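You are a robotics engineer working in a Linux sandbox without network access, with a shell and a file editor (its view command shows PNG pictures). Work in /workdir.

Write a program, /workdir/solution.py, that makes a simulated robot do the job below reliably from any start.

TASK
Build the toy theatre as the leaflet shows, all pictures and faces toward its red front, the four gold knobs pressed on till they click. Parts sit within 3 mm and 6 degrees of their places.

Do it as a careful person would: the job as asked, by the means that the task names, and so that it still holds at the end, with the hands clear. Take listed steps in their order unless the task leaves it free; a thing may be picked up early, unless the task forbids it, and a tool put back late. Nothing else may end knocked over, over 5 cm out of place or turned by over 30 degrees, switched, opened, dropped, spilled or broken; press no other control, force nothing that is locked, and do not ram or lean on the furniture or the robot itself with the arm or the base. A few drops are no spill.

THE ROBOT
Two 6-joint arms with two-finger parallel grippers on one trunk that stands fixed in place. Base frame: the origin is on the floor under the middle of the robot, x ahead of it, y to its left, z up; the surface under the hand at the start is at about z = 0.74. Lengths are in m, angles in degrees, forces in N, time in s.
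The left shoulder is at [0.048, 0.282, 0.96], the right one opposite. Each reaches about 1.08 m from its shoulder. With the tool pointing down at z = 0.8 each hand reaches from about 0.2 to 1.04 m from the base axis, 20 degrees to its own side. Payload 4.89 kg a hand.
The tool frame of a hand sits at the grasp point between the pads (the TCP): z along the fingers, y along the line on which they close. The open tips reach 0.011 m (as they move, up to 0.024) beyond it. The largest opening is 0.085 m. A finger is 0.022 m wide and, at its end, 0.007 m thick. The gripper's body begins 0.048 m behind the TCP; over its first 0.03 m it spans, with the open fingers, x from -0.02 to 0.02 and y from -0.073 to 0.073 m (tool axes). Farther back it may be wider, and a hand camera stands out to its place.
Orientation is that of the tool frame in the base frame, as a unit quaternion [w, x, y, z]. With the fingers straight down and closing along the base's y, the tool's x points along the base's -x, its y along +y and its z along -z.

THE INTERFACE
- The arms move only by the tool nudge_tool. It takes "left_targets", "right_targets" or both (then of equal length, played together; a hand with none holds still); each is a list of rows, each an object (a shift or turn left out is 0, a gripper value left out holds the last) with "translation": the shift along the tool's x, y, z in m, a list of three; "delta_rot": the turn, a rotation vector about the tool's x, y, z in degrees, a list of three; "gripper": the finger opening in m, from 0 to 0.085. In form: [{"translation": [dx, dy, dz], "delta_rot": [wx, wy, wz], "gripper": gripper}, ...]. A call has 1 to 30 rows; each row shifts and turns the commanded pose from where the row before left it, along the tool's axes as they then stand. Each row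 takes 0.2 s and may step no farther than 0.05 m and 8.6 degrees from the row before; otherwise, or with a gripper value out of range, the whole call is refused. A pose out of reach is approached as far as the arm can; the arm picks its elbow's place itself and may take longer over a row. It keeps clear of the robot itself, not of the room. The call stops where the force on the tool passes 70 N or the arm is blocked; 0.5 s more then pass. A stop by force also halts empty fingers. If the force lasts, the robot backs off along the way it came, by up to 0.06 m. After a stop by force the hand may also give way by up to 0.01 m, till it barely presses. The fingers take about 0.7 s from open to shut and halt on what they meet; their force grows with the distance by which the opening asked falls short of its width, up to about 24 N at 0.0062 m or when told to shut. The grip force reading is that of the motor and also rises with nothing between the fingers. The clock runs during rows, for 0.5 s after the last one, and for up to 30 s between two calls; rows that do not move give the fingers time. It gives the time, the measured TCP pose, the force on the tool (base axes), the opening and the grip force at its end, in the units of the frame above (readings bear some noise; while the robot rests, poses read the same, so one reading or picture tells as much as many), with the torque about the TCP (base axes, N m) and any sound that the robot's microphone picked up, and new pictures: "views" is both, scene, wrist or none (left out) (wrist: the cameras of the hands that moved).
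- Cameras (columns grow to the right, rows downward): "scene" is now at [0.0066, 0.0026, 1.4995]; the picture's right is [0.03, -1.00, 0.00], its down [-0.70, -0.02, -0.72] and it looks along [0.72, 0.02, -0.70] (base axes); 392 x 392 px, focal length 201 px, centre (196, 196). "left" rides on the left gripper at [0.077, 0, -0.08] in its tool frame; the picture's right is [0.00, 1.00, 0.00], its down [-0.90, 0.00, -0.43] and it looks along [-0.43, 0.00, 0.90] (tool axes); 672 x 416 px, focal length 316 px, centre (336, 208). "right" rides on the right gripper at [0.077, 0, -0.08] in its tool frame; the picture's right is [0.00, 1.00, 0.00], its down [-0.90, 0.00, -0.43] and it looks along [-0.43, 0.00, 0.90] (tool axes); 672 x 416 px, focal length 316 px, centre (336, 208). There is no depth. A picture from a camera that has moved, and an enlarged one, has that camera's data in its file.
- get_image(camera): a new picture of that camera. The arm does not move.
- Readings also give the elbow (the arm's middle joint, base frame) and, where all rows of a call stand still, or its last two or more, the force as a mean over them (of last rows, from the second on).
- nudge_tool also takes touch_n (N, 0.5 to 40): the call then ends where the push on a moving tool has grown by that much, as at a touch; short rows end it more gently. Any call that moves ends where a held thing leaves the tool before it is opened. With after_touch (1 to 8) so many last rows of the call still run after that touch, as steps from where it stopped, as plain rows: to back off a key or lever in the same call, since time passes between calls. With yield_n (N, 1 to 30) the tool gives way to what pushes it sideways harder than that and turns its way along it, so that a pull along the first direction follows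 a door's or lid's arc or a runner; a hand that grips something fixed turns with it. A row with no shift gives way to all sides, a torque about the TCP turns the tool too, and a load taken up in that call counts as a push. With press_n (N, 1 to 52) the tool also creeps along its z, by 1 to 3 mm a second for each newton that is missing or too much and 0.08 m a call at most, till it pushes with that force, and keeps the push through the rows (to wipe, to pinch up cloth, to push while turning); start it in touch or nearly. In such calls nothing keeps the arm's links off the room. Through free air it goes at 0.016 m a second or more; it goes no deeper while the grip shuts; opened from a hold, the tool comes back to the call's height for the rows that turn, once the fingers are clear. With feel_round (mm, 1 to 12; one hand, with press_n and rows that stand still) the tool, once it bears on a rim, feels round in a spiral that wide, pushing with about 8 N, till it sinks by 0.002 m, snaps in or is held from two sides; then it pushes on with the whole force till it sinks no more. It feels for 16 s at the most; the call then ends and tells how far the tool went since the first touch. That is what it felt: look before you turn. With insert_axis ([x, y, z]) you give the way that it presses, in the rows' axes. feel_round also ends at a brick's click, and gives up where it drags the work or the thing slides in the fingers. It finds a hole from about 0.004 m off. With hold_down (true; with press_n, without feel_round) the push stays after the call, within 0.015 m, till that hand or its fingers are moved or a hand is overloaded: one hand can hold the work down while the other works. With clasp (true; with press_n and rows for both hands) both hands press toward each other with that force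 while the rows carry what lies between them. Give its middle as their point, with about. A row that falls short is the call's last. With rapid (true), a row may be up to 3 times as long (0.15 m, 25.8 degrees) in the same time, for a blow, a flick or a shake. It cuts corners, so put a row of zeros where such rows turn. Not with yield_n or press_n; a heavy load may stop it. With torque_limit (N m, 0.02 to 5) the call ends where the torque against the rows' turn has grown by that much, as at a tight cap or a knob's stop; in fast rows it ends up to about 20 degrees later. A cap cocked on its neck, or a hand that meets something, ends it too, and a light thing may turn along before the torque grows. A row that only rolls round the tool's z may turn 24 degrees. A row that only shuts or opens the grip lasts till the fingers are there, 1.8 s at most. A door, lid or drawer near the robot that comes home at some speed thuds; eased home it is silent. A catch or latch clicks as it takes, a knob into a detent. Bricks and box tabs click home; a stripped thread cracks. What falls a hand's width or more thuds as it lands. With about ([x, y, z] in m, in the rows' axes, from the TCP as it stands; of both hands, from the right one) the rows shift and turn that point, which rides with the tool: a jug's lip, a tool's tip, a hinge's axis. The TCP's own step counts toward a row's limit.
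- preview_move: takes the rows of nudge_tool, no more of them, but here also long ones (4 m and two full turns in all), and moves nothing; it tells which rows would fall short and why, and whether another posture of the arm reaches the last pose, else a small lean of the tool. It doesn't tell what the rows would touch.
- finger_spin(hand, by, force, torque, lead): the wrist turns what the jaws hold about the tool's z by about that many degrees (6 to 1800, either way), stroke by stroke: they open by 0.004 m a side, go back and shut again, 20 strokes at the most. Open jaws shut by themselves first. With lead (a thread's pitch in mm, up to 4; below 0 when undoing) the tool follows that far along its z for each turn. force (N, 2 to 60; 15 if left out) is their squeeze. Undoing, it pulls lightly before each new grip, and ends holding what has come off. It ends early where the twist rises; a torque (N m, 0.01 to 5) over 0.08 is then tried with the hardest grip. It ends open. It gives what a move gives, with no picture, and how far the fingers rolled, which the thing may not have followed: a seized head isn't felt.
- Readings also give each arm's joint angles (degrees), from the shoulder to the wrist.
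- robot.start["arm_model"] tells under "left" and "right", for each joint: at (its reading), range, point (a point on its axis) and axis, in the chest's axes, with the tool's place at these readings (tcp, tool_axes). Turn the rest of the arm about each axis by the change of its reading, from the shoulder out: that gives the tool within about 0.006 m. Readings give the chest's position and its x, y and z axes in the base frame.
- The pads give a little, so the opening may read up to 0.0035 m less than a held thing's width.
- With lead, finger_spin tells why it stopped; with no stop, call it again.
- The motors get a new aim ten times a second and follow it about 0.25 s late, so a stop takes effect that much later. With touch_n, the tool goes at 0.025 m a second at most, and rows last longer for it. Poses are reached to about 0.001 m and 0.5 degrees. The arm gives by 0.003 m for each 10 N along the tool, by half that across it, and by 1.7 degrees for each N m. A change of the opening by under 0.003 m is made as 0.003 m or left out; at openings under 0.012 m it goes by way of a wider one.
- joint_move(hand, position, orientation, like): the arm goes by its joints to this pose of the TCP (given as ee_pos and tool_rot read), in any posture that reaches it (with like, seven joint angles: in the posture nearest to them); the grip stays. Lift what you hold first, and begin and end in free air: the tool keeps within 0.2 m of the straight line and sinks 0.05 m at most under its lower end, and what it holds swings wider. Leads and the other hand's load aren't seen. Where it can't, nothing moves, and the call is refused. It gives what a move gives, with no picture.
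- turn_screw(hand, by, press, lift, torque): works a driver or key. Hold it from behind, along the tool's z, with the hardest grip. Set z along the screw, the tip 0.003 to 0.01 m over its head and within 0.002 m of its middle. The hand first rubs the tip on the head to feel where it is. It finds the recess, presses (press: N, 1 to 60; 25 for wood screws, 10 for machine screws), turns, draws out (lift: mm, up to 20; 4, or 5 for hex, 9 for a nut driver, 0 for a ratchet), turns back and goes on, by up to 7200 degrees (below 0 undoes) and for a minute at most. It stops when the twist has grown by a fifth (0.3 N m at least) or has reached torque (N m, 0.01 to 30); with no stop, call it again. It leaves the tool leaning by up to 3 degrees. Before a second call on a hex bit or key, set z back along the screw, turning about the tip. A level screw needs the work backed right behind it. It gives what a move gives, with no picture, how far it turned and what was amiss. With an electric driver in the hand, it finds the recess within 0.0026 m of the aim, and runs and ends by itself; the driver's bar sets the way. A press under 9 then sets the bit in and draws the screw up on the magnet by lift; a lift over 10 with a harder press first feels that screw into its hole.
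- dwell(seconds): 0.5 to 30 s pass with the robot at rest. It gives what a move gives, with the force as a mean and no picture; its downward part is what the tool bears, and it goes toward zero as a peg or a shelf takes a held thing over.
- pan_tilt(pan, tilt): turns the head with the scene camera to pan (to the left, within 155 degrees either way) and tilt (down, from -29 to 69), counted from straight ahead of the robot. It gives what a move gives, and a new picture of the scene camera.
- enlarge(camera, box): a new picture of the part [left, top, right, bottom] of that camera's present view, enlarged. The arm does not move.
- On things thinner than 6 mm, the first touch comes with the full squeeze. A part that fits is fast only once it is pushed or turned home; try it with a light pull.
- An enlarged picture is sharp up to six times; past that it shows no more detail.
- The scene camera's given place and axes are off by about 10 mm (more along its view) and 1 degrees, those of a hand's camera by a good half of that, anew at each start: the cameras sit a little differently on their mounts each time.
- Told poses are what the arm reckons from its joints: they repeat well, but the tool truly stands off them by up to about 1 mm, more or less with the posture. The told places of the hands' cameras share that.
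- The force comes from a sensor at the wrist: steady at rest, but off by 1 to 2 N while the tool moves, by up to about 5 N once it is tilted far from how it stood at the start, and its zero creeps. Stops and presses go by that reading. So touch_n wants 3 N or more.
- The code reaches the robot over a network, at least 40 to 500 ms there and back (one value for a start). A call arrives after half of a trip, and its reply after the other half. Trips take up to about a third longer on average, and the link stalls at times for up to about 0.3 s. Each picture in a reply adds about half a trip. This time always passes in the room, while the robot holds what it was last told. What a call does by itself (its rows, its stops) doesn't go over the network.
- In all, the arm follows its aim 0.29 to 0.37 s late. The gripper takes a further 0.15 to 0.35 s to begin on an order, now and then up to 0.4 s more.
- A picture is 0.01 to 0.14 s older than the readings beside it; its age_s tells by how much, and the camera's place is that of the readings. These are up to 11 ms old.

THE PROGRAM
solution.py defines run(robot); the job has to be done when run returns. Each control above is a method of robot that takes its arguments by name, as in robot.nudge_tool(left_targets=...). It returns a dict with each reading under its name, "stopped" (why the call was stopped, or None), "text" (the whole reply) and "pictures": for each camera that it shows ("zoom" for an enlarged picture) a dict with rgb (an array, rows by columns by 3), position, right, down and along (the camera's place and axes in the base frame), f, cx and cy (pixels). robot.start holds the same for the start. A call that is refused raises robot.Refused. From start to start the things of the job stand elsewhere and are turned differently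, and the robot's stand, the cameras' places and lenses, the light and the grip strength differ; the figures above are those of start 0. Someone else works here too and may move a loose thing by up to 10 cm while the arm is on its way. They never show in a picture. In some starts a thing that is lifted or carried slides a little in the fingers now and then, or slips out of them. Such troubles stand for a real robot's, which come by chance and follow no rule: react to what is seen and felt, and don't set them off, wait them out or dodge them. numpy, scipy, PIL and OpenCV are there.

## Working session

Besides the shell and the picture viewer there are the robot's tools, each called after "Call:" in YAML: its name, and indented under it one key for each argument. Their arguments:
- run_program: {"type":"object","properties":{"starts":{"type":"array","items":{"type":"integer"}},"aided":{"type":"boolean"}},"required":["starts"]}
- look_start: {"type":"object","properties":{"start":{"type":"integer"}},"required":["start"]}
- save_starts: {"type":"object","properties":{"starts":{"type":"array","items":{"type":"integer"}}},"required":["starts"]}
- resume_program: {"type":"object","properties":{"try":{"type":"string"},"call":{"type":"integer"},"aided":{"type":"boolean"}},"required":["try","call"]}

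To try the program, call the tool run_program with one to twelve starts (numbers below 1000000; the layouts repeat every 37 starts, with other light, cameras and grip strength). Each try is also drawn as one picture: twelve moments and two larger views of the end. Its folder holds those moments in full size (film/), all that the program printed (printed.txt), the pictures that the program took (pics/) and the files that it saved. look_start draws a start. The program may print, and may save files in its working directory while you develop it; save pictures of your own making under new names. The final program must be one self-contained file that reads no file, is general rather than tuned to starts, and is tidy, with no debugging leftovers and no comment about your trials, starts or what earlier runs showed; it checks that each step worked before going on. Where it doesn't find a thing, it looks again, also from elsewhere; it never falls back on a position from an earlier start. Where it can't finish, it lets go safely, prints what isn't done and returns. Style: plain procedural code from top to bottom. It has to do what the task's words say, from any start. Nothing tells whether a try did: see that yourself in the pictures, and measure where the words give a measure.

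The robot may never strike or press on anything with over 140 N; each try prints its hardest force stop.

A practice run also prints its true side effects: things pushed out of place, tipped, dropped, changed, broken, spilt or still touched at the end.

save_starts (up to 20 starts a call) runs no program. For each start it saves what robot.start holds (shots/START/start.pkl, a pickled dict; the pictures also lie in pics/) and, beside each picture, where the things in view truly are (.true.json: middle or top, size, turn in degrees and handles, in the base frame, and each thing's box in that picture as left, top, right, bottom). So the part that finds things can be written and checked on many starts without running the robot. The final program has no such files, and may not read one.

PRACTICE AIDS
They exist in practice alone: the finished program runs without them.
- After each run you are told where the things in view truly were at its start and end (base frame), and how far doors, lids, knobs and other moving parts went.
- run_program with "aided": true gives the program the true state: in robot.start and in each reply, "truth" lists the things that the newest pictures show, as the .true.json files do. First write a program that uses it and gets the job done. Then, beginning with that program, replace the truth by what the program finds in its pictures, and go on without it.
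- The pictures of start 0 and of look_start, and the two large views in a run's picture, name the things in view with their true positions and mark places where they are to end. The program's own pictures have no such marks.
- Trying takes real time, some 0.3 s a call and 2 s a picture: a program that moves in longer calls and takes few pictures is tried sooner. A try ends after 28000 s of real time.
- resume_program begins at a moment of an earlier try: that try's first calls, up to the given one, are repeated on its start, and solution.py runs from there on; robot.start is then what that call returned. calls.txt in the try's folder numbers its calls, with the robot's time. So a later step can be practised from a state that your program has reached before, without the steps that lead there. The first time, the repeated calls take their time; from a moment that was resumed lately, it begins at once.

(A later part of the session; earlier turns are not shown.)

```bash
cd /workdir; sed -n 76,118p src/b_arm.py; cat src/c_vision.py
```

```text
def other(hand):
    return "left" if hand == "right" else "right"


def arm_balls(hand, tool, *more):
    """Balls (middle and radius) round an arm's links, its gripper and its side of the trunk."""
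    links = posture(hand, tool)[2]
    balls = [(*carry(tool, np.array(c) / 1000), r) for c, r in
             (((0, 0, -10), 0.05), ((0, 0, -70), 0.075), ((75, 0, -100), 0.045), *more)]
    balls += [(0.03, y * hands[hand]["side"], 0.96, 0.13) for y in (0, 0.2, 0.4)]
    return np.array(balls) if links is None else np.concatenate([links, balls])


def obstacles(hand, without=(), parked_other=False):
    """Points on all things, and balls round the other arm: as it stands, or parked with room kept below it."""
    idle = other(hand)
    points = [cloud_of(name) for name in things if name not in without and name != hands[hand].get("load")]
    return {"points": np.concatenate([np.zeros((0, 3)), *points]),
            "arm": arm_balls(idle, parking(idle), ((0, 0, 80), 0.07), ((0, 0, 160), 0.05)) if parked_other
            else arm_balls(idle, hands[idle]["tool"])}


def gap(form, pose, points):
    """How far the nearest of the points is from a shape, counted up to 0.03 m."""
    points = points[length(points - carry(pose, form["middle"])) < form["radius"] + 0.03]
    points = carry(inverse(pose), points)
    least = 0.03
    for piece in form["solids"]:
        near = points[(np.abs(points - piece["middle"]) < np.ptp(piece["corners"], axis=0) / 2 + least).all(1)]
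        if len(near):
            least = min(least, (near @ piece["planes"][:, :3].T + piece["planes"][:, 3]).max(1).min())
    return least


def clearance(hand, tool, opening, around, load=None, floor=TABLE):
    """The least gap of arm, gripper and load (its shape and pose in the tool) to anything."""
    balls = posture(hand, tool)[2]
    if balls is None:
        return -1.0
    bodies = [(gripper(opening), tool)] + ([(load[0], tool @ load[1])] if load else [])
    corners = np.concatenate([carry(pose, form["corners"]) for form, pose in bodies])
# ---------------------------------------------------------------- pictures

HUES = np.repeat([RED, WOOD, GREEN, BLUE, PURPLE, PINK, RED], [8, 24, 58, 34, 26, 23, 7]).astype(np.uint8)
TONES = np.array([[0.20, 0.20, 0.20], [0.75, -0.75, 0.0], [0.43, 0.43, -0.86]], np.float32)
PROBES = np.array([0, -1.5, 1.5, -4, 4, -9, 9])
DIRECTIONS = 8


def project(view, points):
    local = (points - view["camera"][:3, 3]) @ view["camera"][:3, :3]
    return local[..., :2] / np.maximum(local[..., 2:], 0.01) * view["f"] + view["centre"]


def rays_through(view, pixels):
    rays = np.concatenate([(pixels - view["centre"]) / view["f"], np.ones((len(pixels), 1))], 1)
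    return rays / length(rays)[:, None] @ view["camera"][:3, :3].T


def in_frame(view, pixels, border=0):
    return ((pixels >= border) & (pixels <= np.array(view["image"].shape[1::-1]) - 1 - border)).all(-1)


def lookup(field, pixels, *layer):
    rows, columns = field.shape[:2]
    return field[(np.clip(pixels[..., 1] + 0.5, 0, rows - 1).astype(int),
                  np.clip(pixels[..., 0] + 0.5, 0, columns - 1).astype(int), *layer)]


def framing(hand, tool, target, size):
    """The view that a hand's camera would have, enlarged to that size (m) round the target; it has no picture."""
    state = hands[hand]
    view = {**state["view"], "camera": tool @ state["mount"] @ state["true"],
            "grippers": [(gripper(s["opening"]), tool if s is state else s["tool"]) for s in hands.values()]}
    whole = np.array(view["image"].shape[1::-1])
    share = np.clip(size * view["f"] / length(target - view["camera"][:3, 3]) / whole[1], 1 / 6, 1)
    corner = np.clip(project(view, target) - whole * share / 2, 0, whole * (1 - share))
    return {**view, "f": view["f"] / share, "centre": (view["centre"] - corner) / share,
            "box": [*corner.astype(int).tolist(), *(corner + whole * share).astype(int).tolist()]}


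def photo(hand, target=None, size=0.0):
    """A picture of a hand's camera; with a target, enlarged round it."""
    if target is None:
        return view_of(hand, link["robot"].get_image(camera=hand)["pictures"][hand])
    frame = framing(hand, hands[hand]["tool"], target, size)["box"]
    return view_of(hand, link["robot"].enlarge(camera=hand, box=frame)["pictures"]["zoom"])


def told_pose(picture):
    pose = shift(*picture["position"])
    pose[:3, :3] = Rotation.from_matrix(np.array([picture[k] for k in ("right", "down", "along")]).T).as_matrix()
    return pose


def view_of(hand, picture):
    """A picture with its camera, whose place is tied to the tool's so that both share their error."""
    told = told_pose(picture)
    told[:3, 3] = (hands[hand]["tool"] @ hands[hand]["mount"])[:3, 3]
    return {"hand": hand, "told": told, "camera": told @ hands[hand]["true"], "f": picture["f"],
            "centre": np.array([picture["cx"], picture["cy"]]) - 0.5, "image": np.array(picture["rgb"]),
            "grippers": [(gripper(state["opening"]), state["tool"]) for state in hands.values()]}


def develop(view):
    """Adds colour labels, tones, and the strength of edges by direction to a picture."""
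    if "labels" not in view:
        image = cv2.GaussianBlur(view["image"].astype(np.float32), (0, 0), 0.8) * hands[view["hand"]]["white"]
        hue, saturation, value = cv2.split(cv2.cvtColor(image, cv2.COLOR_RGB2HSV))
        view["labels"] = HUES[(hue / 2).astype(int) % 180]
        view["labels"][saturation < 0.27] = GREY
        view["labels"][value < 30] = DARK
        for form, pose in view["grippers"]:
            for corners in (carry(pose, piece["corners"]) for piece in form["solids"]):
                if carry(inverse(view["camera"]), corners)[:, 2].min() > 0.02:
                    cv2.fillConvexPoly(view["labels"], cv2.convexHull(project(view, corners).astype(np.int32)), DARK)
        view["tones"], view["light"] = image @ TONES.T, cv2.blur(value, (9, 9)) + 25
        dx, dy = (cv2.Sobel(view["tones"], -1, i, 1 - i) / view["light"][..., None] / 8 for i in (1, 0))
        xx, xy, yy = (dx * dx).sum(2), (dx * dy).sum(2), (dy * dy).sum(2)
        layers = []
        for angle in np.arange(DIRECTIONS) * np.pi / DIRECTIONS:
            across = math.cos(2 * angle) * (xx - yy) + math.sin(2 * angle) * 2 * xy - 0.4 * (xx + yy)
            layers.append(cv2.dilate(np.minimum(np.sqrt(np.maximum(across, 0)) / 0.025, 1), np.ones((2, 2))))
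        view["edges"] = np.dstack([cv2.GaussianBlur(layer, (0, 0), 1.0) for layer in layers]).astype(np.float16)
    return view


def cast(eye, rays, bodies):
    """Distance, colour and normal of what each ray meets first, and which of the bodies it is (-1: none)."""
    depth = (eye[2] - TABLE) / np.maximum(-rays[:, 2], 1e-3)
    colour, owner = np.full(len(rays), GREY), np.full(len(rays), -1)
    normal = np.tile([0.0, 0.0, 1.0], (len(rays), 1))
    for index, (form, pose) in enumerate(bodies):
        start, ways = (eye - pose[:3, 3]) @ pose[:3, :3], rays @ pose[:3, :3] + 1e-12
        for piece in [form, *form["solids"]]:
            offset = piece["middle"] - start
            near = np.flatnonzero(offset @ offset - (ways @ offset) ** 2 < piece["radius"] ** 2)
            if piece is form and not len(near):
                break
            if piece is not form and len(near):
                slope = ways[near] @ piece["planes"][:, :3].T
                reach = -(piece["planes"] @ [*start, 1]) / slope
                entry = np.where(slope < 0, reach, -np.inf)
                first, face = entry.max(1), entry.argmax(1)
                hit = (first > 0) & (first < np.minimum(np.where(slope > 0, reach, np.inf).min(1), depth[near]))
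                near, face = near[hit], face[hit]
                depth[near], colour[near], owner[near] = first[hit], piece["colours"][face], index
                normal[near] = piece["planes"][face, :3] @ pose[:3, :3].T
    return depth, colour, normal, owner


def bodies_but(view, name):
    return [(shape_of(n), pose_of(n)) for n in things if n != name] + view["grippers"]


def shows(view, points):
    """Which of the points lie open in a picture."""
    eye = view["camera"][:3, 3]
    far = length(points - eye)
    depth = cast(eye, (points - eye) / far[:, None], bodies_but(view, None))[0]
    return in_frame(view, project(view, points)) & (depth > far - 0.001)


def template(view, name, pose, most=260):
    """Points on the thing's edges that this picture should show, and the colours beside them.

    A standing white post may take on the tint of the wood around it.
    """
    form, eye, lines = shape_of(name), view["camera"][:3, 3], []
    for piece in form["solids"]:
        facing = piece["planes"] @ [*carry(inverse(pose), eye), 1] > 0
        a, b, f, g = piece["edges"].T
        crease = (piece["planes"][f, :3] * piece["planes"][g, :3]).sum(1) < 0.5
        lines.append(piece["corners"][np.stack([a, b], 1)[(facing[f] != facing[g]) | (facing[f] & crease)]])
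    lines = np.concatenate(lines)
    spans = length(lines[:, 1] - lines[:, 0])
    pitch = 2.0 * length(carry(pose, form["middle"]) - eye) / view["f"]
    along = np.arange(pitch / 2, spans.sum(), pitch)
    line = np.searchsorted(np.cumsum(spans), along)
    way = (lines[line, 1] - lines[line, 0]) / spans[line, None]
    points = lines[line, 1] - way * (np.cumsum(spans)[line] - along)[:, None]
    pixels = project(view, carry(pose, points))
    across = (project(view, carry(pose, points + way * 1e-4)) - pixels)[:, ::-1] * [1, -1]
    across /= length(across)[:, None] + 1e-12
    keep = np.unique((pixels / 2.5).round(), axis=0, return_index=True)[1]
    keep = keep[in_frame(view, pixels[keep], 4)]
    total, keep = len(keep), chance.permutation(keep)[:2 * most]
    points, pixels, across = points[keep], pixels[keep], across[keep]
    probes = pixels[:, None] + across[:, None] * PROBES[:, None]
    bodies = [(form, pose), *bodies_but(view, name)]
    depth, colour, normal, owner = (part.reshape(len(keep), len(PROBES), *part.shape[1:]) for part in
                                    cast(eye, rays_through(view, probes.reshape(-1, 2)), bodies))
    distance = length(carry(pose, points) - eye)[:, None]
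    hidden = ((owner > 0) & (depth < distance - 0.004)) | (owner >= len(bodies) - len(view["grippers"]))
    step = np.abs(depth[:, 1] - depth[:, 2]) > np.where(owner[:, 1] == owner[:, 2], 0.008, 0.003)
    step |= (normal[:, 1] * normal[:, 2]).sum(1) < 0.7
    weight = np.where(colour[:, 1] != colour[:, 2], 1.0, 0.4 * step)
    shown = np.flatnonzero((weight > 0) & (depth[:, 0] > distance[:, 0] - 0.0004) & ~hidden[:, :5].any(1))
    inner = np.where(owner[:, 1] == 0, colour[:, 1], colour[:, 2])[:, None]
    sign = np.where(owner == 0, (colour != DARK) * 1, -1 * (colour != inner)) * ~hidden * (PROBES != 0)
    size, shown = total * len(shown) / max(len(keep), 1), shown[:most]
    return {"view": view, "name": name, "points": points[shown], "across": across[shown], "weight": weight[shown],
            "colour": np.where(owner == 0, colour, inner)[shown], "sign": sign[shown], "size": size,
            "tint": WOOD if kind_of(name) == "post" and tilt(pose) < 15 else -1}


def likeness(sheets, poses):
    """For each pose, how well edges and colours agree with the pictures, from about 0 to 1."""
    total, sizes = np.zeros(len(poses)), 0.0
    for sheet in sheets:
        if len(sheet["points"]) < 6:
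            continue
        view, across, sign = develop(sheet["view"]), sheet["across"], sheet["sign"]
        pixels = project(view, sheet["points"] @ poses[:, :3, :3].transpose(0, 2, 1) + poses[:, None, :3, 3])
        direction = (np.arctan2(across[:, 1], across[:, 0]) * DIRECTIONS / np.pi).round().astype(int) % DIRECTIONS
        edges = lookup(view["edges"], pixels, direction) @ sheet["weight"] / sheet["weight"].sum()
        point, probe = (index[::3] for index in np.nonzero(sign))
        labels = lookup(view["labels"], pixels[:, point] + across[point] * PROBES[probe, None])
        same, sign = labels == sheet["colour"][point, probe], sign[point, probe]
        same |= (labels == sheet["tint"]) & (sign > 0)
        colours = same @ (sign / np.where(sign > 0, (sign > 0).sum(), (sign < 0).sum() + 10))
        total += math.sqrt(sheet["size"]) * (edges + colours) / 2
        sizes += math.sqrt(sheet["size"])
    return total / max(sizes, 5)


def twisted(twists):
    """Poses from shifts (mm) and rotation vectors (degrees)."""
    poses = np.tile(np.eye(4), (len(twists), 1, 1))
    poses[:, :3, :3] = Rotation.from_rotvec(twists[:, 3:], degrees=True).as_matrix()
    poses[:, :3, 3] = twists[:, :3] / 1000
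    return poses


def templates(views, name, pose, others):
    """Templates of a thing at a pose, and of others that move with it, all in its own axes."""
    sheets = [template(view, name, pose, 120) for view in views]
    for view, rider in itertools.product(views, others):
        relative = inverse(pose_of(name)) @ pose_of(rider)
        sheet = template(view, rider, pose @ relative, 60)
        sheets.append({**sheet, "points": carry(relative, sheet["points"])})
    return sheets


def seek(name, views, pose, spread, pivot=np.eye(4), others=()):
    """The likeliest pose near the given one and its likeness. The spread is about the pivot, in the thing's axes."""
    spread, centre = np.array(spread, float), np.zeros(6)
    width, sheets = spread, []
    for attempt, count in enumerate((900, 300, 200, 150, 150, 100, 100)):
        if attempt in (0, 3):
            sheets = templates(views, name, pose @ pivot @ twisted(centre[None])[0] @ inverse(pivot), others)
        twists = centre + width * chance.normal(size=(count, 6)) * (np.arange(count) > 0)[:, None]
        poses = pose @ pivot @ twisted(twists) @ inverse(pivot)
        scores = likeness(sheets, poses)
        order = np.argsort(0.004 * ((twists / (spread + 1e-9)) ** 2).sum(1) - scores)
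        centre, width = twists[order[0]], 0.5 * twists[order[:12]].std(0) + 0.25 * width
    return poses[order[0]], scores[order[0]]


def matches(view, name, pose, reach):
    """Where the picture shows the thing's edges, looked for within so many pixels."""
    sheet = template(view, name, pose)
    if len(sheet["points"]) < 6:
        return None
    pixels, steps = project(view, carry(pose, sheet["points"])), np.arange(-reach - 1.5, reach + 1.6, 0.5)
    along = sheet["across"][:, None, ::-1] * [1, -1]
    grid = (pixels[:, None] + sheet["across"][:, None] * steps[:, None])
    profile = sum(cv2.remap(develop(view)["tones"], (grid + k * along).astype(np.float32), None, cv2.INTER_LINEAR,
                            borderMode=cv2.BORDER_REPLICATE) for k in (-1.5, 0, 1.5)) / 3
    slope = length(profile[:, 4:] - profile[:, :-4]) / 2 / lookup(view["light"], pixels)[:, None]
    before, here, after, steps = slope[:, :-2], slope[:, 1:-1], slope[:, 2:], steps[3:-3]
    worth = np.minimum(here, 0.06) * ((here >= before) & (here >= after)) * np.exp(-(steps / reach) ** 2)
    best = np.arange(len(worth)), worth.argmax(1)
    offset = steps[best[1]] + 0.25 * ((after - before) / np.maximum(2 * here - before - after, 1e-9))[best].clip(-1, 1)
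    weight = sheet["weight"] * np.clip(here[best] / 0.025 - 0.2, 0, 1) * (worth[best] > 0)
    return {**sheet, "pixels": pixels + sheet["across"] * offset[:, None], "weight": weight}


def unknown(spread, names=(), views=(), pivot=np.eye(4)):
    """A small move, shared by things (about the first one's pivot) or by cameras (each in its own axes)."""
    return {"spread": np.array(spread, float), "names": names, "views": views, "pivot": pivot, "moved": np.zeros(6)}


def solve(found, unknowns, slack, rounds=4):
    """Moves things and cameras so that the edges fit; returns the standard errors of the unknowns."""
    spread = np.concatenate([u["spread"] for u in unknowns])
    scale = spread * np.tile([0.001] * 3 + [math.pi / 180] * 3, len(unknowns))
    for _ in range(rounds):
        normal = np.eye(len(spread))
        pull = -np.concatenate([u["moved"] for u in unknowns]) / (spread + 1e-12)
        for match in filter(None, found):
            view = match["view"]
            points = carry(pose_of(match["name"]), match["points"]) if match["name"] else match["points"]
            miss = ((match["pixels"] - project(view, points)) * match["across"]).sum(1)
            slope = np.stack([((project(view, points + 1e-6 * e) - project(view, points)) * match["across"]).sum(1)
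                              for e in np.eye(3)], 1) * 1e6
            rows = np.zeros((len(miss), len(unknowns), 6))
            for k, u in enumerate(unknowns):
                sign = (match["name"] in u["names"]) - any(view is v for v in u["views"])
                if sign:
                    frame = pose_of(u["names"][0]) @ u["pivot"] if sign > 0 else view["camera"]
                    local = slope @ frame[:3, :3]
                    rows[:, k] = sign * np.hstack([local, np.cross(carry(inverse(frame), points), local)])
            rows = rows.reshape(len(miss), -1) * scale
            weight = match["weight"] / (1 + (miss / slack) ** 2) ** 2 * 0.25
            normal += rows.T * weight @ rows
            pull += rows.T @ (weight * miss)
        for u, step in zip(unknowns, (np.linalg.solve(normal, pull) * spread).reshape(-1, 6)):
            u["moved"] += step
            if u["names"]:
                frame = pose_of(u["names"][0]) @ u["pivot"]
                for name in u["names"]:
                    things[name]["pose"] = frame @ twisted(step[None])[0] @ inverse(frame) @ pose_of(name)
            for view in u["views"]:
                view["camera"] = view["camera"] @ twisted(step[None])[0]
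    return (np.sqrt(np.diag(np.linalg.inv(normal))) * spread).reshape(-1, 6)


def adjust(views, names, unknowns, reaches=(6, 4, 3)):
    for reach in reaches:
        errors = solve([matches(view, name, pose_of(name), reach) for view in views for name in names],
                       unknowns, reach / 2)
    return errors


def seen(name, views):
    return likeness([template(view, name, pose_of(name)) for view in views], pose_of(name)[None])[0]


# ---------------------------------------------------------------- finding things on the table

def plan_view(views, height, colour, without=None):
    """For each cell of the table at that height: the share of the pictures that show the colour there."""
    points = np.concatenate([PLAN, np.full((*PLAN.shape[:2], 1), height)], -1)
    votes, looks = np.zeros(PLAN.shape[:2], np.float32), np.full(PLAN.shape[:2], 0.05, np.float32)
    for view in views:
        eye, pixels = view["camera"][:3, 3], project(view, points)
        label = lookup(develop(view)["labels"], pixels)
        weight = in_frame(view, pixels) * (label != DARK) * ((eye[2] - height) / length(points - eye)) ** 2
        votes += weight * (label == colour)
        looks += weight
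    return votes / looks


def candidates(name, views, rest, angles, count):
    """Poses at which the thing, resting so, fits the plan view best."""
    form, piece = shape_of(name), shape_of(name)["solids"][0]
    rest = shift(*-carry(rest, piece["middle"])[:2], TABLE - carry(rest, form["corners"])[:, 2].min()) @ rest
    steps = np.arange(-int(piece["radius"] / CELL) - 5, int(piece["radius"] / CELL) + 6) * CELL
    rays = np.stack([*np.meshgrid(steps, steps, indexing="ij"), np.full((len(steps),) * 2, -10.0)], -1).reshape(-1, 3)
    _, colour, _, owner = cast(np.array([0, 0, TABLE + 10]), rays / length(rays)[:, None],
                               [({**form, "solids": [piece]}, rest)])
    inside = (owner == 0).reshape(len(steps), -1).astype(np.float32)
    ring = cv2.dilate(inside, np.ones((9, 9))) - inside
    height = 0.3 * TABLE + 0.7 * carry(rest, piece["corners"])[:, 2].max()
    plan = plan_view(views, height, np.bincount(colour[owner == 0]).argmax())
    kernel, middle = inside / inside.sum() - 0.8 * ring / ring.sum(), (len(steps) - 1) / 2
    fits = np.stack([cv2.filter2D(plan, -1, cv2.warpAffine(
        kernel, cv2.getRotationMatrix2D((middle, middle), float(angle), 1), kernel.shape)) for angle in angles])
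    best, poses = fits.max(0) * on_table(PLAN), []
    for known in set(things) - set(riders(name)):
        blot(best, carry(pose_of(known), shape_of(known)["corners"]), 0)
    for _ in range(count):
        cell = np.unravel_index(best.argmax(), best.shape)
        if best[cell] < 0.1:
            break
        poses.append(shift(*PLAN[cell]) @ turn(z=angles[fits[:, cell[0], cell[1]].argmax()]) @ rest)
        blot(best, carry(poses[-1], form["corners"]), 3)
        best[length(PLAN - PLAN[cell]) < 0.015] = 0
    return poses


def blot(plan, corners, border):
    """Clears the cells of a plan on which a thing with these corners rests."""
    foot = corners[corners[:, 2] < TABLE + 0.0045, :2]
    if len(foot):
        outline = cv2.convexHull(((foot - PLAN[0, 0]) / CELL)[:, ::-1].round().astype(np.int32))
        cv2.fillConvexPoly(plan, outline, 0)
        cv2.polylines(plan, [outline], True, 0, 2 * border + 1)


def find_table(views):
    """The table's front right corner, from the two longest straight edges in its plane."""
    def line_strength(frames, points):
        total, count = 0.0, 20.0
        for view in views:
            pixels = project(develop(view), points @ frames[:, :3, :3].transpose(0, 2, 1) + frames[:, None, :3, 3])
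            run = np.gradient(pixels, axis=1)
            direction = (np.arctan2(run[..., 0], -run[..., 1]) * DIRECTIONS / np.pi).round().astype(int) % DIRECTIONS
            shown = in_frame(view, pixels, 3) & (lookup(view["labels"], pixels) != DARK)
            total, count = total + (lookup(view["edges"], pixels, direction) * shown).sum(1), count + shown.sum(1)
        return total / count

    grey = plan_view(views, TABLE, GREY)[:, np.abs(PLAN[0, :, 1]) < 0.45].mean(1)
    front = PLAN[np.argmax(np.convolve(grey, [1] * 10 + [-1] * 10, "same")[:200]), 0, 0]
    frames = np.array([shift(front + x, 0, TABLE) @ turn(z=a - 90)
                       for x in np.arange(-0.03, 0.03, 0.002) for a in range(-12, 13)])
    frame = frames[line_strength(frames, np.outer(np.linspace(-0.5, 0.5, 40), [1, 0, 0])).argmax()]
    frames = np.array([frame @ shift(x) for x in np.arange(0.4, 0.9, 0.002)])
    return frames[line_strength(frames, np.outer(np.linspace(0.02, 0.68, 40), [0, 1, 0])).argmax()]


def best_views(name, views, pose, count):
    sizes = [template(view, name, pose, 20)["size"] for view in views]
    return [views[k] for k in np.argsort(sizes)[::-1][:count] if sizes[k] > 8]


def overlap(name, pose):
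    """How deep a thing at this pose would reach into others."""
    points = carry(pose, np.concatenate([shape_of(name)["cloud"], [shape_of(name)["solids"][0]["middle"]]]))
    return max([-gap(shape_of(n), pose_of(n), points) for n in things if n not in riders(name)], default=0)


def spot(name, views, angles=(0,), flips=(0,), count=4, rest=np.eye(4), spread=(3, 3, 0, 0, 0, 1.5), among=5):
    """Where on the table the pictures show such a thing: poses with their likeness, the best first."""
    found, pivot = [], shift(*shape_of(name)["solids"][0]["middle"]) @ inverse(rest)
    for pose in candidates(name, views, rest, angles, count):
        chosen = best_views(name, views, pose, among)
        found += [seek(name, chosen, pose @ pivot @ turn(z=flip) @ inverse(pivot), spread, pivot) for flip in flips]
    found = sorted((f for f in found if overlap(name, f[0]) < 0.003), key=lambda f: -f[1])
    return [f for k, f in enumerate(found) if all(length(f[0][:2, 3] - g[0][:2, 3]) > 0.012 for g in found[:k])]


def finger_match(hand, views):
    """Where a camera's pictures show its shut fingers: their mirror line, and the ends of their black backs."""
    views = [view for view in views if view["hand"] == hand]
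    bright = np.max([view["image"].mean(2) for view in views], 0).astype(np.float32)
    bright = cv2.GaussianBlur(np.minimum(bright, np.median(bright) * 0.7), (0, 0), 1)
    tool = views[0]["told"] @ inverse(hands[hand]["mount"])
    points = carry(tool, np.array([(0.008, 0, fingertip(0) - back) for back in (0.002, 0.0087, 0.014, 0.026)]))
    top, ends, middle, bottom = project(views[0], points)
    slope, first = cv2.Sobel(bright, -1, 1, 0), round(views[0]["centre"][0]) - 95
    columns, slants = np.meshgrid(first + np.arange(45, 145, 0.1), np.arange(-0.2, 0.2, 0.01))
    symmetry = 0.0
    for row in range(round(top[1]), round(bottom[1])):
        mirror = -np.convolve(*[slope[row, first:first + 190]] * 2)
        symmetry += np.interp(columns + slants * (row - middle[1]), first + np.arange(len(mirror)) / 2, mirror)
    column = columns.flat[symmetry.argmax()]
    fall = -cv2.Sobel(bright, -1, 0, 1)[:, round(column) + np.array([-28, -26, -24, 24, 26, 28])].sum(1)
    rows = round(ends[1]) + np.arange(-45, 45)
    rows = rows[fall[rows].argmax()] + np.arange(-2, 3)
    return {"view": views[0], "name": None, "points": points[[2, 1]], "across": np.eye(2),
            "weight": np.array([20000, 4000]),
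            "pixels": np.array([(column, middle[1]), (ends[0], np.average(rows, weights=fall[rows] ** 2))])}


def calibrate(views):
    """Works out how each camera really sits on its hand, from pictures of the stage and of its own fingers."""
    for spread in ((9, 9, 5, 0.5, 0.5, 1.5), (3, 3, 2, 0.3, 0.3, 0.7)):
        stage, found = pose_of("stage"), []
        for view in views:
            if template(view, "stage", stage, 20)["size"] > 100:
                things["stage"]["pose"], score = seek("stage", [view], stage, spread)
                adjust([view], ["stage"], [unknown((6, 6, 6, 1.5, 1.5, 2), ["stage"])])
                if seen("stage", [view]) > 0.55:
                    found.append(matches(view, "stage", pose_of("stage"), 3))
        things["stage"]["pose"] = stage
        for view in views:
            view["camera"] = view["told"] @ hands[view["hand"]]["true"]
        found += [finger_match(hand, views) for hand in hands]
        mounts = [unknown((10, 10, 10, 1, 1, 1), views=[v for v in views if v["hand"] == hand]) for hand in hands]
        for slack in (100, 5, 1.5):
            solve(found, [unknown((30, 30, 0, 0, 0, 5), ["stage"]), *mounts], slack)
        for hand, mount in zip(hands, mounts):
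            hands[hand]["true"] = inverse(mount["views"][0]["told"]) @ mount["views"][0]["camera"]
```

```bash
cd /workdir; cat src/d_survey.py src/e_plan.py src/y_main.py
```

```text
# ---------------------------------------------------------------- looking over the table

SEARCHES = {
    "stage": {"angles": range(0, 180, 4), "flips": (0, 180), "spread": (6, 6, 0, 0, 0, 2)},
    "leaflet": {"angles": range(-115, -64, 5), "spread": (8, 8, 0, 0, 0, 4), "count": 6},
    "left rack": {"angles": range(-180, 0, 4), "spread": (5, 5, 0, 0, 0, 2)},
    "right rack": {"angles": range(-180, 0, 4), "spread": (5, 5, 0, 0, 0, 2)},
    **{name: {"angles": range(0, 180, 3), "spread": (10, 3, 0, 0, 0, 1.5)} for name in ("gable", "back bar")},
    **{name: {"spread": (4, 4, 0, 0, 0, 0)} for name in PEGS},
    **{name: {"spread": (3, 3, 0, 0, 0, 0), "count": 8} for name in KNOBS},
}


def wake(robot):
    link.update(robot=robot, walls=[], heard="", part=None, tried=[], raked=[], missed=[],
                table=shift(0.2, -0.7, TABLE) @ turn(z=-90))
    note(robot.start)
    for hand, state in hands.items():
        state.update(true=np.eye(4), white=np.ones(3, np.float32), load=None)
        state["mount"] = inverse(state["tool"]) @ told_pose(robot.start["pictures"][hand])
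        state["view"] = view_of(hand, robot.start["pictures"][hand])


def overview(wander=0.0):
    """Pictures of the whole table from above; the free hands pass high over it side by side."""
    views = []
    for hand in hands:
        park(hand)
        fingers(hand, 0)
    for x, lean in ((0.42, 10), (0.60, 5), (0.78, 0)):
        for hand in free_hands():
            aside = wander * chance.uniform(-1, 1, 3)
            travel(hand, shift(x + aside[0], 0.22 * hands[hand]["side"] + aside[1], 1.10) @ turn(y=lean)
                   @ turn(z=600 * aside[2]) @ DOWN)
            views.append(photo(hand))
    for hand in hands:
        park(hand)
    return views


def balance_white(views):
    for hand, state in hands.items():
        pixels = np.array([v["image"][::4, ::4] for v in views if v["hand"] == hand], np.float32).reshape(-1, 3)
        grey = pixels[(pixels.min(1) > 50) & (pixels.min(1) > 0.78 * pixels.max(1))]
        state["white"] = 1 / np.median(grey / grey.mean(1, keepdims=True), 0)


def find_standing(name, views):
    """Enters a thing that stands on the table, if the pictures show it well enough."""
    found = spot(name, views, **SEARCHES[name])
    if not found or found[0][1] < 0.62:
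        return False
    if name in things:
        relocate(name, found[0][0])
    else:
        things[name] = {"pose": found[0][0]}
        for part, (x, y) in IN_RACK.get(name, {}).items():
            things[part] = {"pose": pose_of(name) @ mm(x, y, 6), "on": name}
    return True


def shown_colours(views, points, normal, bodies):
    """The colour labels at those of the points that the pictures show, weighted by how squarely they do."""
    votes = np.zeros(DARK + 1)
    for view in views:
        eye, pixels = view["camera"][:3, 3], project(view, points)
        rays = (points - eye) / length(points - eye)[:, None]
        shown = in_frame(view, pixels) & (cast(eye, rays, bodies + view["grippers"])[0] > length(points - eye) - 0.001)
        np.add.at(votes, lookup(develop(view)["labels"], pixels), shown * np.maximum(-rays @ normal - 0.1, 0))
    return votes


def sort_bars(views):
    """Of the loose bars, the gable is the one whose arch shows bare wood."""
    loose = [name for name in ("gable", "back bar") if name in things and not things[name].get("seat")]
    rim = np.array([(x, 0, z) for x, z in arc(88, 42, 10, 35, 145, 24)]) / 1000
    woods = [shown_colours(views, carry(pose_of(name), rim), pose_of(name)[:3, 2], []) for name in loose]
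    woods = [votes[WOOD] / (votes[WOOD] + votes[BLUE] + 1) for votes in woods]
    if len(loose) == 2 and woods[1] > woods[0]:
        things["gable"], things["back bar"] = things["back bar"], things["gable"]


def find_stars():
    """Looks at the gable from its sides until it is clear which is the blue one, its front."""
    sides, views = [pose_of("gable"), pose_of("gable") @ turn(z=180)], []
    face = np.array([(x, -2, z) for x in range(-60, 61, 6) for z in range(16, 38, 4)]) / 1000
    nearest_first = sorted(hands, key=lambda hand: length(shoulder(hand) - middle_of("gable")))
    for slant, hand, bearing in itertools.product((40, 25), nearest_first, (60, -60, 120, -120, 90, -90)):
        if go(hand, view_from(middle_of("gable"), 0.33, heading(sides[0]) + bearing, slant)):
            views.append(photo(hand))
            bodies = [(shape_of(name), pose_of(name)) for name in things]
            votes = [shown_colours(views, carry(side, face), -side[:3, 1], bodies) for side in sides]
            blue = [vote[BLUE] - vote[WOOD] for vote in votes]
            if abs(blue[0] - blue[1]) > 18:
                things["gable"]["pose"] = sides[np.argmax(blue)]
                return
    raise RuntimeError("the gable's stars were not found")


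def survey():
    """Finds the table and all things on it, and calibrates both cameras on the way."""
    things.clear()
    views = overview()
    balance_white(views)
    for attempt in range(3):
        found = spot("stage", views, **SEARCHES["stage"], among=1)
        if found and found[0][1] > 0.55:
            break
        views += overview(0.04)
    else:
        raise RuntimeError("the stage was not found")
    things["stage"] = {"pose": found[0][0]}
    calibrate(views)
    link["table"] = find_table(views)
    things["other work"] = {"pose": link["table"]}
    link["walls"] = [inverse(link["table"])[axis] * -1 + [0, 0, 0, far] for axis, far in ((0, 0.02), (1, 0.72))]
    if not find_standing("leaflet", views):
        things["leaflet"] = {"pose": shift(pose_of("stage")[0, 3] + 0.1, pose_of("stage")[1, 3], TABLE) @ turn(z=-90)}
    for hand, state in hands.items():
        for bearing, slant in ((-30, 35), (60, 15), (-30, 5), (-120, 15)):
            if go(hand, drawn_in(hand, view_from(middle_of("stage"), 0.33, bearing * state["side"], slant))):
                views.append(photo(hand))
        park(hand)
    calibrate(views)
    find_standing("leaflet", views)
    for attempt in range(3):
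        if any(name not in things for name in SEARCHES):
            newest = overview(0.04) if attempt else views
            for name in [name for name in SEARCHES if name not in things]:
                find_standing(name, newest)
    sort_bars(views)
# ---------------------------------------------------------------- where parts go and how they are held

def seat(kind, x, y, z, depth, on=()):
    return {"kind": kind, "pose": mm(x, y, z), "depth": depth / 1000, "on": on}


FOOT, POST_FOOT = STAGE_TOP - SOCKET, 6
SEATS = {
    **{name: seat(name, x, y, STAGE_TOP, PEG) for name, (x, y) in PEGS.items()},
    **{name: seat("curtain" if "curtain" in name else name, *SLOTS[name][:2], FOOT, SOCKET)
       for name in ("hill", "toadstool", "apple tree", "fir", "left curtain", "right curtain", "backdrop")},
    **{place + " post": seat("post", x, y, POST_FOOT, STAGE_TOP - POST_FOOT) for place, (x, y) in HOLES.items()},
    "back bar": seat("back bar", 0, 65, POST_FOOT + 145, 18, ("back left post", "back right post")),
    "gable": seat("gable", 0, -65, POST_FOOT + 145, 18, ("front left post", "front right post")),
    **{place + " knob": seat("knob", x, y, POST_FOOT + 155, 8, (place + " post",)) for place, (x, y) in HOLES.items()},
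}
ROUND = (*PEGS, "post", "knob")
EITHER_WAY = ("back bar",)
STANDS = (*PEGS, "knob", "gable", "back bar")
LEANS = (0, 12, -12, 18, -18, 24, -24, 30, -30, 36, -36, 45, -45, 55, -55)
ALL_ROUND, BY_FACES, BY_EDGES = range(0, 360, 15), (0, 180), (90, 270)


def grips(spins, width, deep, *points, cost=0.0, most=55):
    """Ways to hold a thing: the width between the pads, how far the tips reach past the grip points, the points."""
    return [{"spins": spins, "width": width, "deep": deep, "point": point, "most": most,
             "cost": cost + 0.08 * (rank > 0)} for rank, point in enumerate(points)]


GRIPS = {
    **{name: grips(ALL_ROUND, 24, 9, (0, 0, 11)) + grips(ALL_ROUND, 20.5, 6, (0, 0, 41), cost=0.5) for name in PEGS},
    "knob": grips(ALL_ROUND, 18, 4, (0, 0, 8)),
    "post": grips(ALL_ROUND, 14, 15, (0, 0, 128), (0, 0, 138)),
    "toadstool": grips(BY_FACES, 4, 13, (0, 0, 42)),
    "hill": grips(BY_FACES, 4, 13, (0, 0, 41), (-35, 0, 39), (35, 0, 39)),
    "fir": grips(BY_FACES, 4, 15, (0, 0, 84)),
    "apple tree": grips(BY_FACES, 4, 15, (0, 0, 92)),
    "curtain": grips(BY_FACES, 4, 15, (0, 0, 117)) + grips(BY_EDGES, 40, 15, (0, 0, 117), cost=0.5),
    "backdrop": grips(BY_FACES, 4, 15, (0, 0, 108), (-30, 0, 108), (30, 0, 108)),
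    "back bar": grips(BY_FACES, 22, 5, (0, 0, 6), (-25, 0, 6), (25, 0, 6)),
    "gable": grips(BY_FACES, 4, 15, (0, 0, 35), (-20, 0, 35), (20, 0, 35)),
    "stage": grips(ALL_ROUND, 5, 3, (*PEGS["wizard"], STAGE_TOP + 7), most=12),
}


def sitter(label):
    return next((name for name in things if things[name].get("seat") == label), None)


def supports(label):
    return [sitter(post) for post in SEATS[label]["on"]]


def seat_pose(label):
    """Where a part belongs: on the stage as it stands, and over the pins that it goes on."""
    pose = pose_of("stage") @ SEATS[label]["pose"]
    pins = np.array([carry(pose_of(post), 0.16 * UP) for post in supports(label) if post])
    if len(pins) and len(pins) == len(SEATS[label]["on"]):
        pose[:2, 3] = pins.mean(0)[:2]
    if len(pins) == 2:
        pose[:3, :3] = turn(z=math.degrees(math.atan2(*(pins[1] - pins[0])[1::-1])))[:3, :3]
    return pose


def alike(kind, pose):
    """The poses in which a part does as well as in this one."""
    return [pose @ turn(z=spin) for spin in (ALL_ROUND if kind in ROUND else BY_FACES if kind in EITHER_WAY else (0,))]


def upright(pose):
    return shift(*pose[:3, 3]) @ turn(z=heading(pose))


def in_rack(name):
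    return things[name].get("on") in IN_RACK


def pick_pose(name, width):
    """A flat has play in its rack; it is taken leaning toward the robot, which saves reach."""
    return upright(pose_of(name)) @ turn(x=2.2) if in_rack(name) and width == 4 else pose_of(name)


def openings(width):
    """To take a thing and to let it go."""
    return (38 if width == 4 else width + 18) / 1000, max(width + 9, 14) / 1000


def spare_reach(hand, tool, rise_by=0.05):
    return min(posture(hand, tool)[0], posture(hand, above(tool, rise_by))[0])


def ease(hand, tool, opening, rise_by, around):
    """How freely the hand can come down to this pose from so far above: 1 at best, below 0 not at all."""
    spare = spare_reach(hand, tool, rise_by)
    if spare < 0.005 or abs(posture(hand, tool)[1]) > 265 or lowest(tool, opening) < TABLE + 0.0005:
        return -1.0
    near = {**around, "points": around["points"][around["points"][:, 2] > lowest(tool, opening) - 0.001]}
    room = clearance(hand, tool, opening, near, floor=TABLE - 0.02)
    if room > 0.002:
        room = min(room, clearance(hand, above(tool, rise_by), opening, around))
    return min(room / 0.014, 1) - 0.3 * max(0, 1 - spare / 0.03) if room > 0.002 else -1.0


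def grasps(kind, pose_for, most=55):
    """Tool poses at a thing, with their cost: the closing line level, the tips clear of what it rests on."""
    for grip, lean in itertools.product(GRIPS[kind], LEANS):
        width, pose, tools = grip["width"] / 1000, pose_for(grip["width"]), []
        floor = carry(pose, SHAPES[kind]["corners"])[:, 2].min() + 0.002
        for spin in grip["spins"] if abs(lean) <= min(most, grip["most"]) else ():
            tool = pose @ mm(*grip["point"]) @ turn(z=spin) @ turn(y=lean) @ DOWN
            tool = tool @ shift(z=grip["deep"] / 1000 - fingertip(width))
            if abs(tool[2, 1]) < 0.1 and tool[2, 2] < -0.5:
                tools.append(shift(z=max(0, floor - lowest(tool, width))) @ tool)
        if tools:
            yield {"tools": tools, "width": grip["width"], "pose": pose,
                   "cost": grip["cost"] + 0.25 * (lean / 45) ** 2 + 0.25 * (tilt(tools[0] @ DOWN) / 45) ** 2}


def tried(hand, tool):
    """What it counts against a grasp that much the same one has been used before."""
    return 0.3 * sum(np.abs(pose - tool)[:3, :3].max() < 0.15 and length((pose - tool)[:3, 3]) < 0.012
                     for earlier, pose in link["tried"] if earlier == hand)


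def twist(hand, tool):
    """What it counts against a pose that the wrist is rolled far round."""
    return 0.0003 * abs(posture(hand, tool)[1])


def rise_over(name, tool):
    return max(top_of(name) + 0.025, TRAVEL_FLOOR) - lowest(tool, 0.02)


def plan_carry(name, goals, along=()):
    """The best hand and grasp to take a thing to one of the goal poses; other things may go along with it."""
    best = {"worth": -0.9}
    here, there = ({hand: obstacles(hand, [name, *left_out], True) for hand in hands}
                   for left_out in ((), along))
    for grasp in sorted(grasps(kind_of(name), lambda width: pick_pose(name, width)), key=lambda g: g["cost"]):
        wide, narrow = openings(grasp["width"])
        for hand in hands:
            if 1 - grasp["cost"] <= best["worth"]:
                return best
            picks = [(ease(hand, tool, wide, rise_over(name, tool), here[hand]) - twist(hand, tool)
                      - tried(hand, tool), k) for k, tool in enumerate(grasp["tools"])]
            for worth, k in sorted(picks, reverse=True)[:1 if kind_of(name) in ROUND else 4]:
                hold = inverse(grasp["tools"][k]) @ grasp["pose"]
                for goal in goals if worth > -0.5 else ():
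                    tool = goal @ inverse(hold)
                    end = ease(hand, tool, narrow, 0.05, there[hand])
                    total = min(worth, end - twist(hand, tool)) + 0.1 * (worth + end - 2) - grasp["cost"]
                    if end > -0.5 and total > best["worth"]:
                        best = {"worth": total, "hand": hand, "name": name, "hold": hold, "reach": inverse(hold),
                                "goal": goal, "width": grasp["width"], "wide": wide, "firm": True}
    return best


def free_parts(label):
    free = [name for name in things if kind_of(name) == SEATS[label]["kind"] and not things[name].get("seat")]
    if not free:
        raise RuntimeError(f"the part for the {label} was not found")
    return free


def plan_seat(label):
    """The best plan for any free part of the kind that goes there; without one, it names no hand."""
    kind = SEATS[label]["kind"]
    free = free_parts(label)
    plans = [{"name": name, **plan_carry(name, alike(kind, seat_pose(label)))} for name in free]
    worths = [plan["worth"] for plan in plans]
    if label == "left curtain" and len(free) == 2:
        worths = [min(worth, plan_carry(name, [seat_pose("right curtain")])["worth"]) + 0.1 * worth
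                  for worth, name in zip(worths, free[::-1])]
    return plans[np.argmax(worths)]
# ---------------------------------------------------------------- the job

def fetch(label):
    """Takes up the part for a seat; one that stands badly is first set in a better place."""
    fallen = [name for name in free_parts(label) if things[name].get("fallen")]
    if fallen:
        return take_up(fallen[0], label)
    if label == "gable":
        find_stars()
    plan = plan_seat(label)
    name, goals = plan["name"], alike(SEATS[label]["kind"], seat_pose(label))
    if on_the_table(name) and (plan["worth"] < 0.25 or plan["width"] != GRIPS[kind_of(name)][0]["width"]):
        spots = [place for place in free_spots(name, theatre_site())
                 if imagine(name, place, lambda name: plan_carry(name, goals))["worth"] > plan["worth"] + 0.25]
        if set_aside(name, spots):
            plan = plan_seat(label)
    return pick_up(plan) if "hand" in plan else take_up(name, label)


def work_on(label):
    """Brings a part into its seat and finishes it there."""
    for _ in range(12):
        hand, name = holder(), sitter(label)
        if name and things[name]["done"]:
            return
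        if name:
            link["part"] = name
            (turn_to_front if name in PEGS else press_knob)(name)
            things[name]["done"] = True
        elif not hand:
            fetch(label)
        elif hands[hand]["plan"].get("mishaps", 0) > 1:
            put_back(hand)
        elif not hands[hand]["plan"]["firm"]:
            hand_over(hand, label)
        else:
            name = hands[hand]["load"]
            insert(hand, label)
            tool = hands[hand]["tool"]
            let_go(hand)
            check_seated(hand, name, label)
            straighten(hand, name, label, tool)
    raise RuntimeError(f"the {label} gets no nearer to its seat")


def clear_hands():
    """After a mishap: finds out what the hands still hold, and draws them up and away."""
    for hand, state in hands.items():
        send(hand, [{}] * 3)
        if state["load"] and state["opening"] > 0.0012:
            state["plan"]["mishaps"] = state["plan"].get("mishaps", 0) + 1
        else:
            state["load"] = None
        if lowest(state["tool"], state["opening"], load_of(hand)) < TABLE + 0.22:
            if not state["load"]:
                fingers(hand, min(state["opening"] + 0.008, 0.085))
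            rise(hand, 0.06)
    if link["part"] in PARTS and link["part"] in things and not holder():
        lose(link["part"])


def still_there(name, views):
    """A thing that the pictures hardly show is taken to be where it was."""
    views = best_views(name, views, pose_of(name), 5)
    hidden = sum(template(view, name, pose_of(name), 20)["size"] for view in views) < 60
    return hidden or refit(name, views, 0.5 if things[name].get("on") else 0.6)


def wanted():
    """The parts that are worth a search, once both hands are free for it."""
    return [name for name in PARTS if name not in things and link["missed"].count(name) < 3 and not holder()]


def look_again():
    """Looks over the table; what is not where it was is searched for."""
    views = overview()
    for name in BASES:
        if name not in things or not still_there(name, views):
            find_standing(name, views)
    for name in PARTS:
        if name in things and not (holder() and name == link["part"]) and not still_there(name, views):
            lose(name)
    for name in wanted():
        look_for(name, views)


def works(step, *arguments):
    """Runs a step and tells whether it went through without a mishap."""
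    try:
        step(*arguments)
    except Exception as mishap:
        print("Mishap:", mishap)
        return False
    return True


def persist(step, *arguments):
    """Runs a step; after a mishap it looks over the table again and has another go. Tells whether it worked."""
    for attempt in range(7):
        if attempt and not works(clear_hands):
            continue
        if (attempt or wanted()) and not works(look_again):
            continue
        link["part"] = hands[holder()]["load"] if holder() else None
        if works(step, *arguments):
            return True
    return False


def unfinished():
    return [label for label in SEATS if not (sitter(label) and things[sitter(label)]["done"])]


def build():
    """Works through the leaflet. It goes on past a part that sits but could not be finished, and stops at a gap."""
    persist(make_room)
    passed_over = []
    for _ in range(2 * len(SEATS)):
        label = next((label for label in unfinished() if label not in passed_over), None)
        if label and not persist(work_on, label):
            passed_over.append(label)
            if not sitter(label) or not works(clear_hands):
                return


def withdraw():
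    if holder():
        put_back(holder())
    for hand in hands:
        park(hand)


def run(robot):
    wake(robot)
    if works(survey) or works(survey):
        build()
    not_done = unfinished()
    if not works(withdraw) and works(clear_hands):
        works(withdraw)
    print("Not done: " + ", ".join(not_done) if not_done else "The theatre is built.")
```

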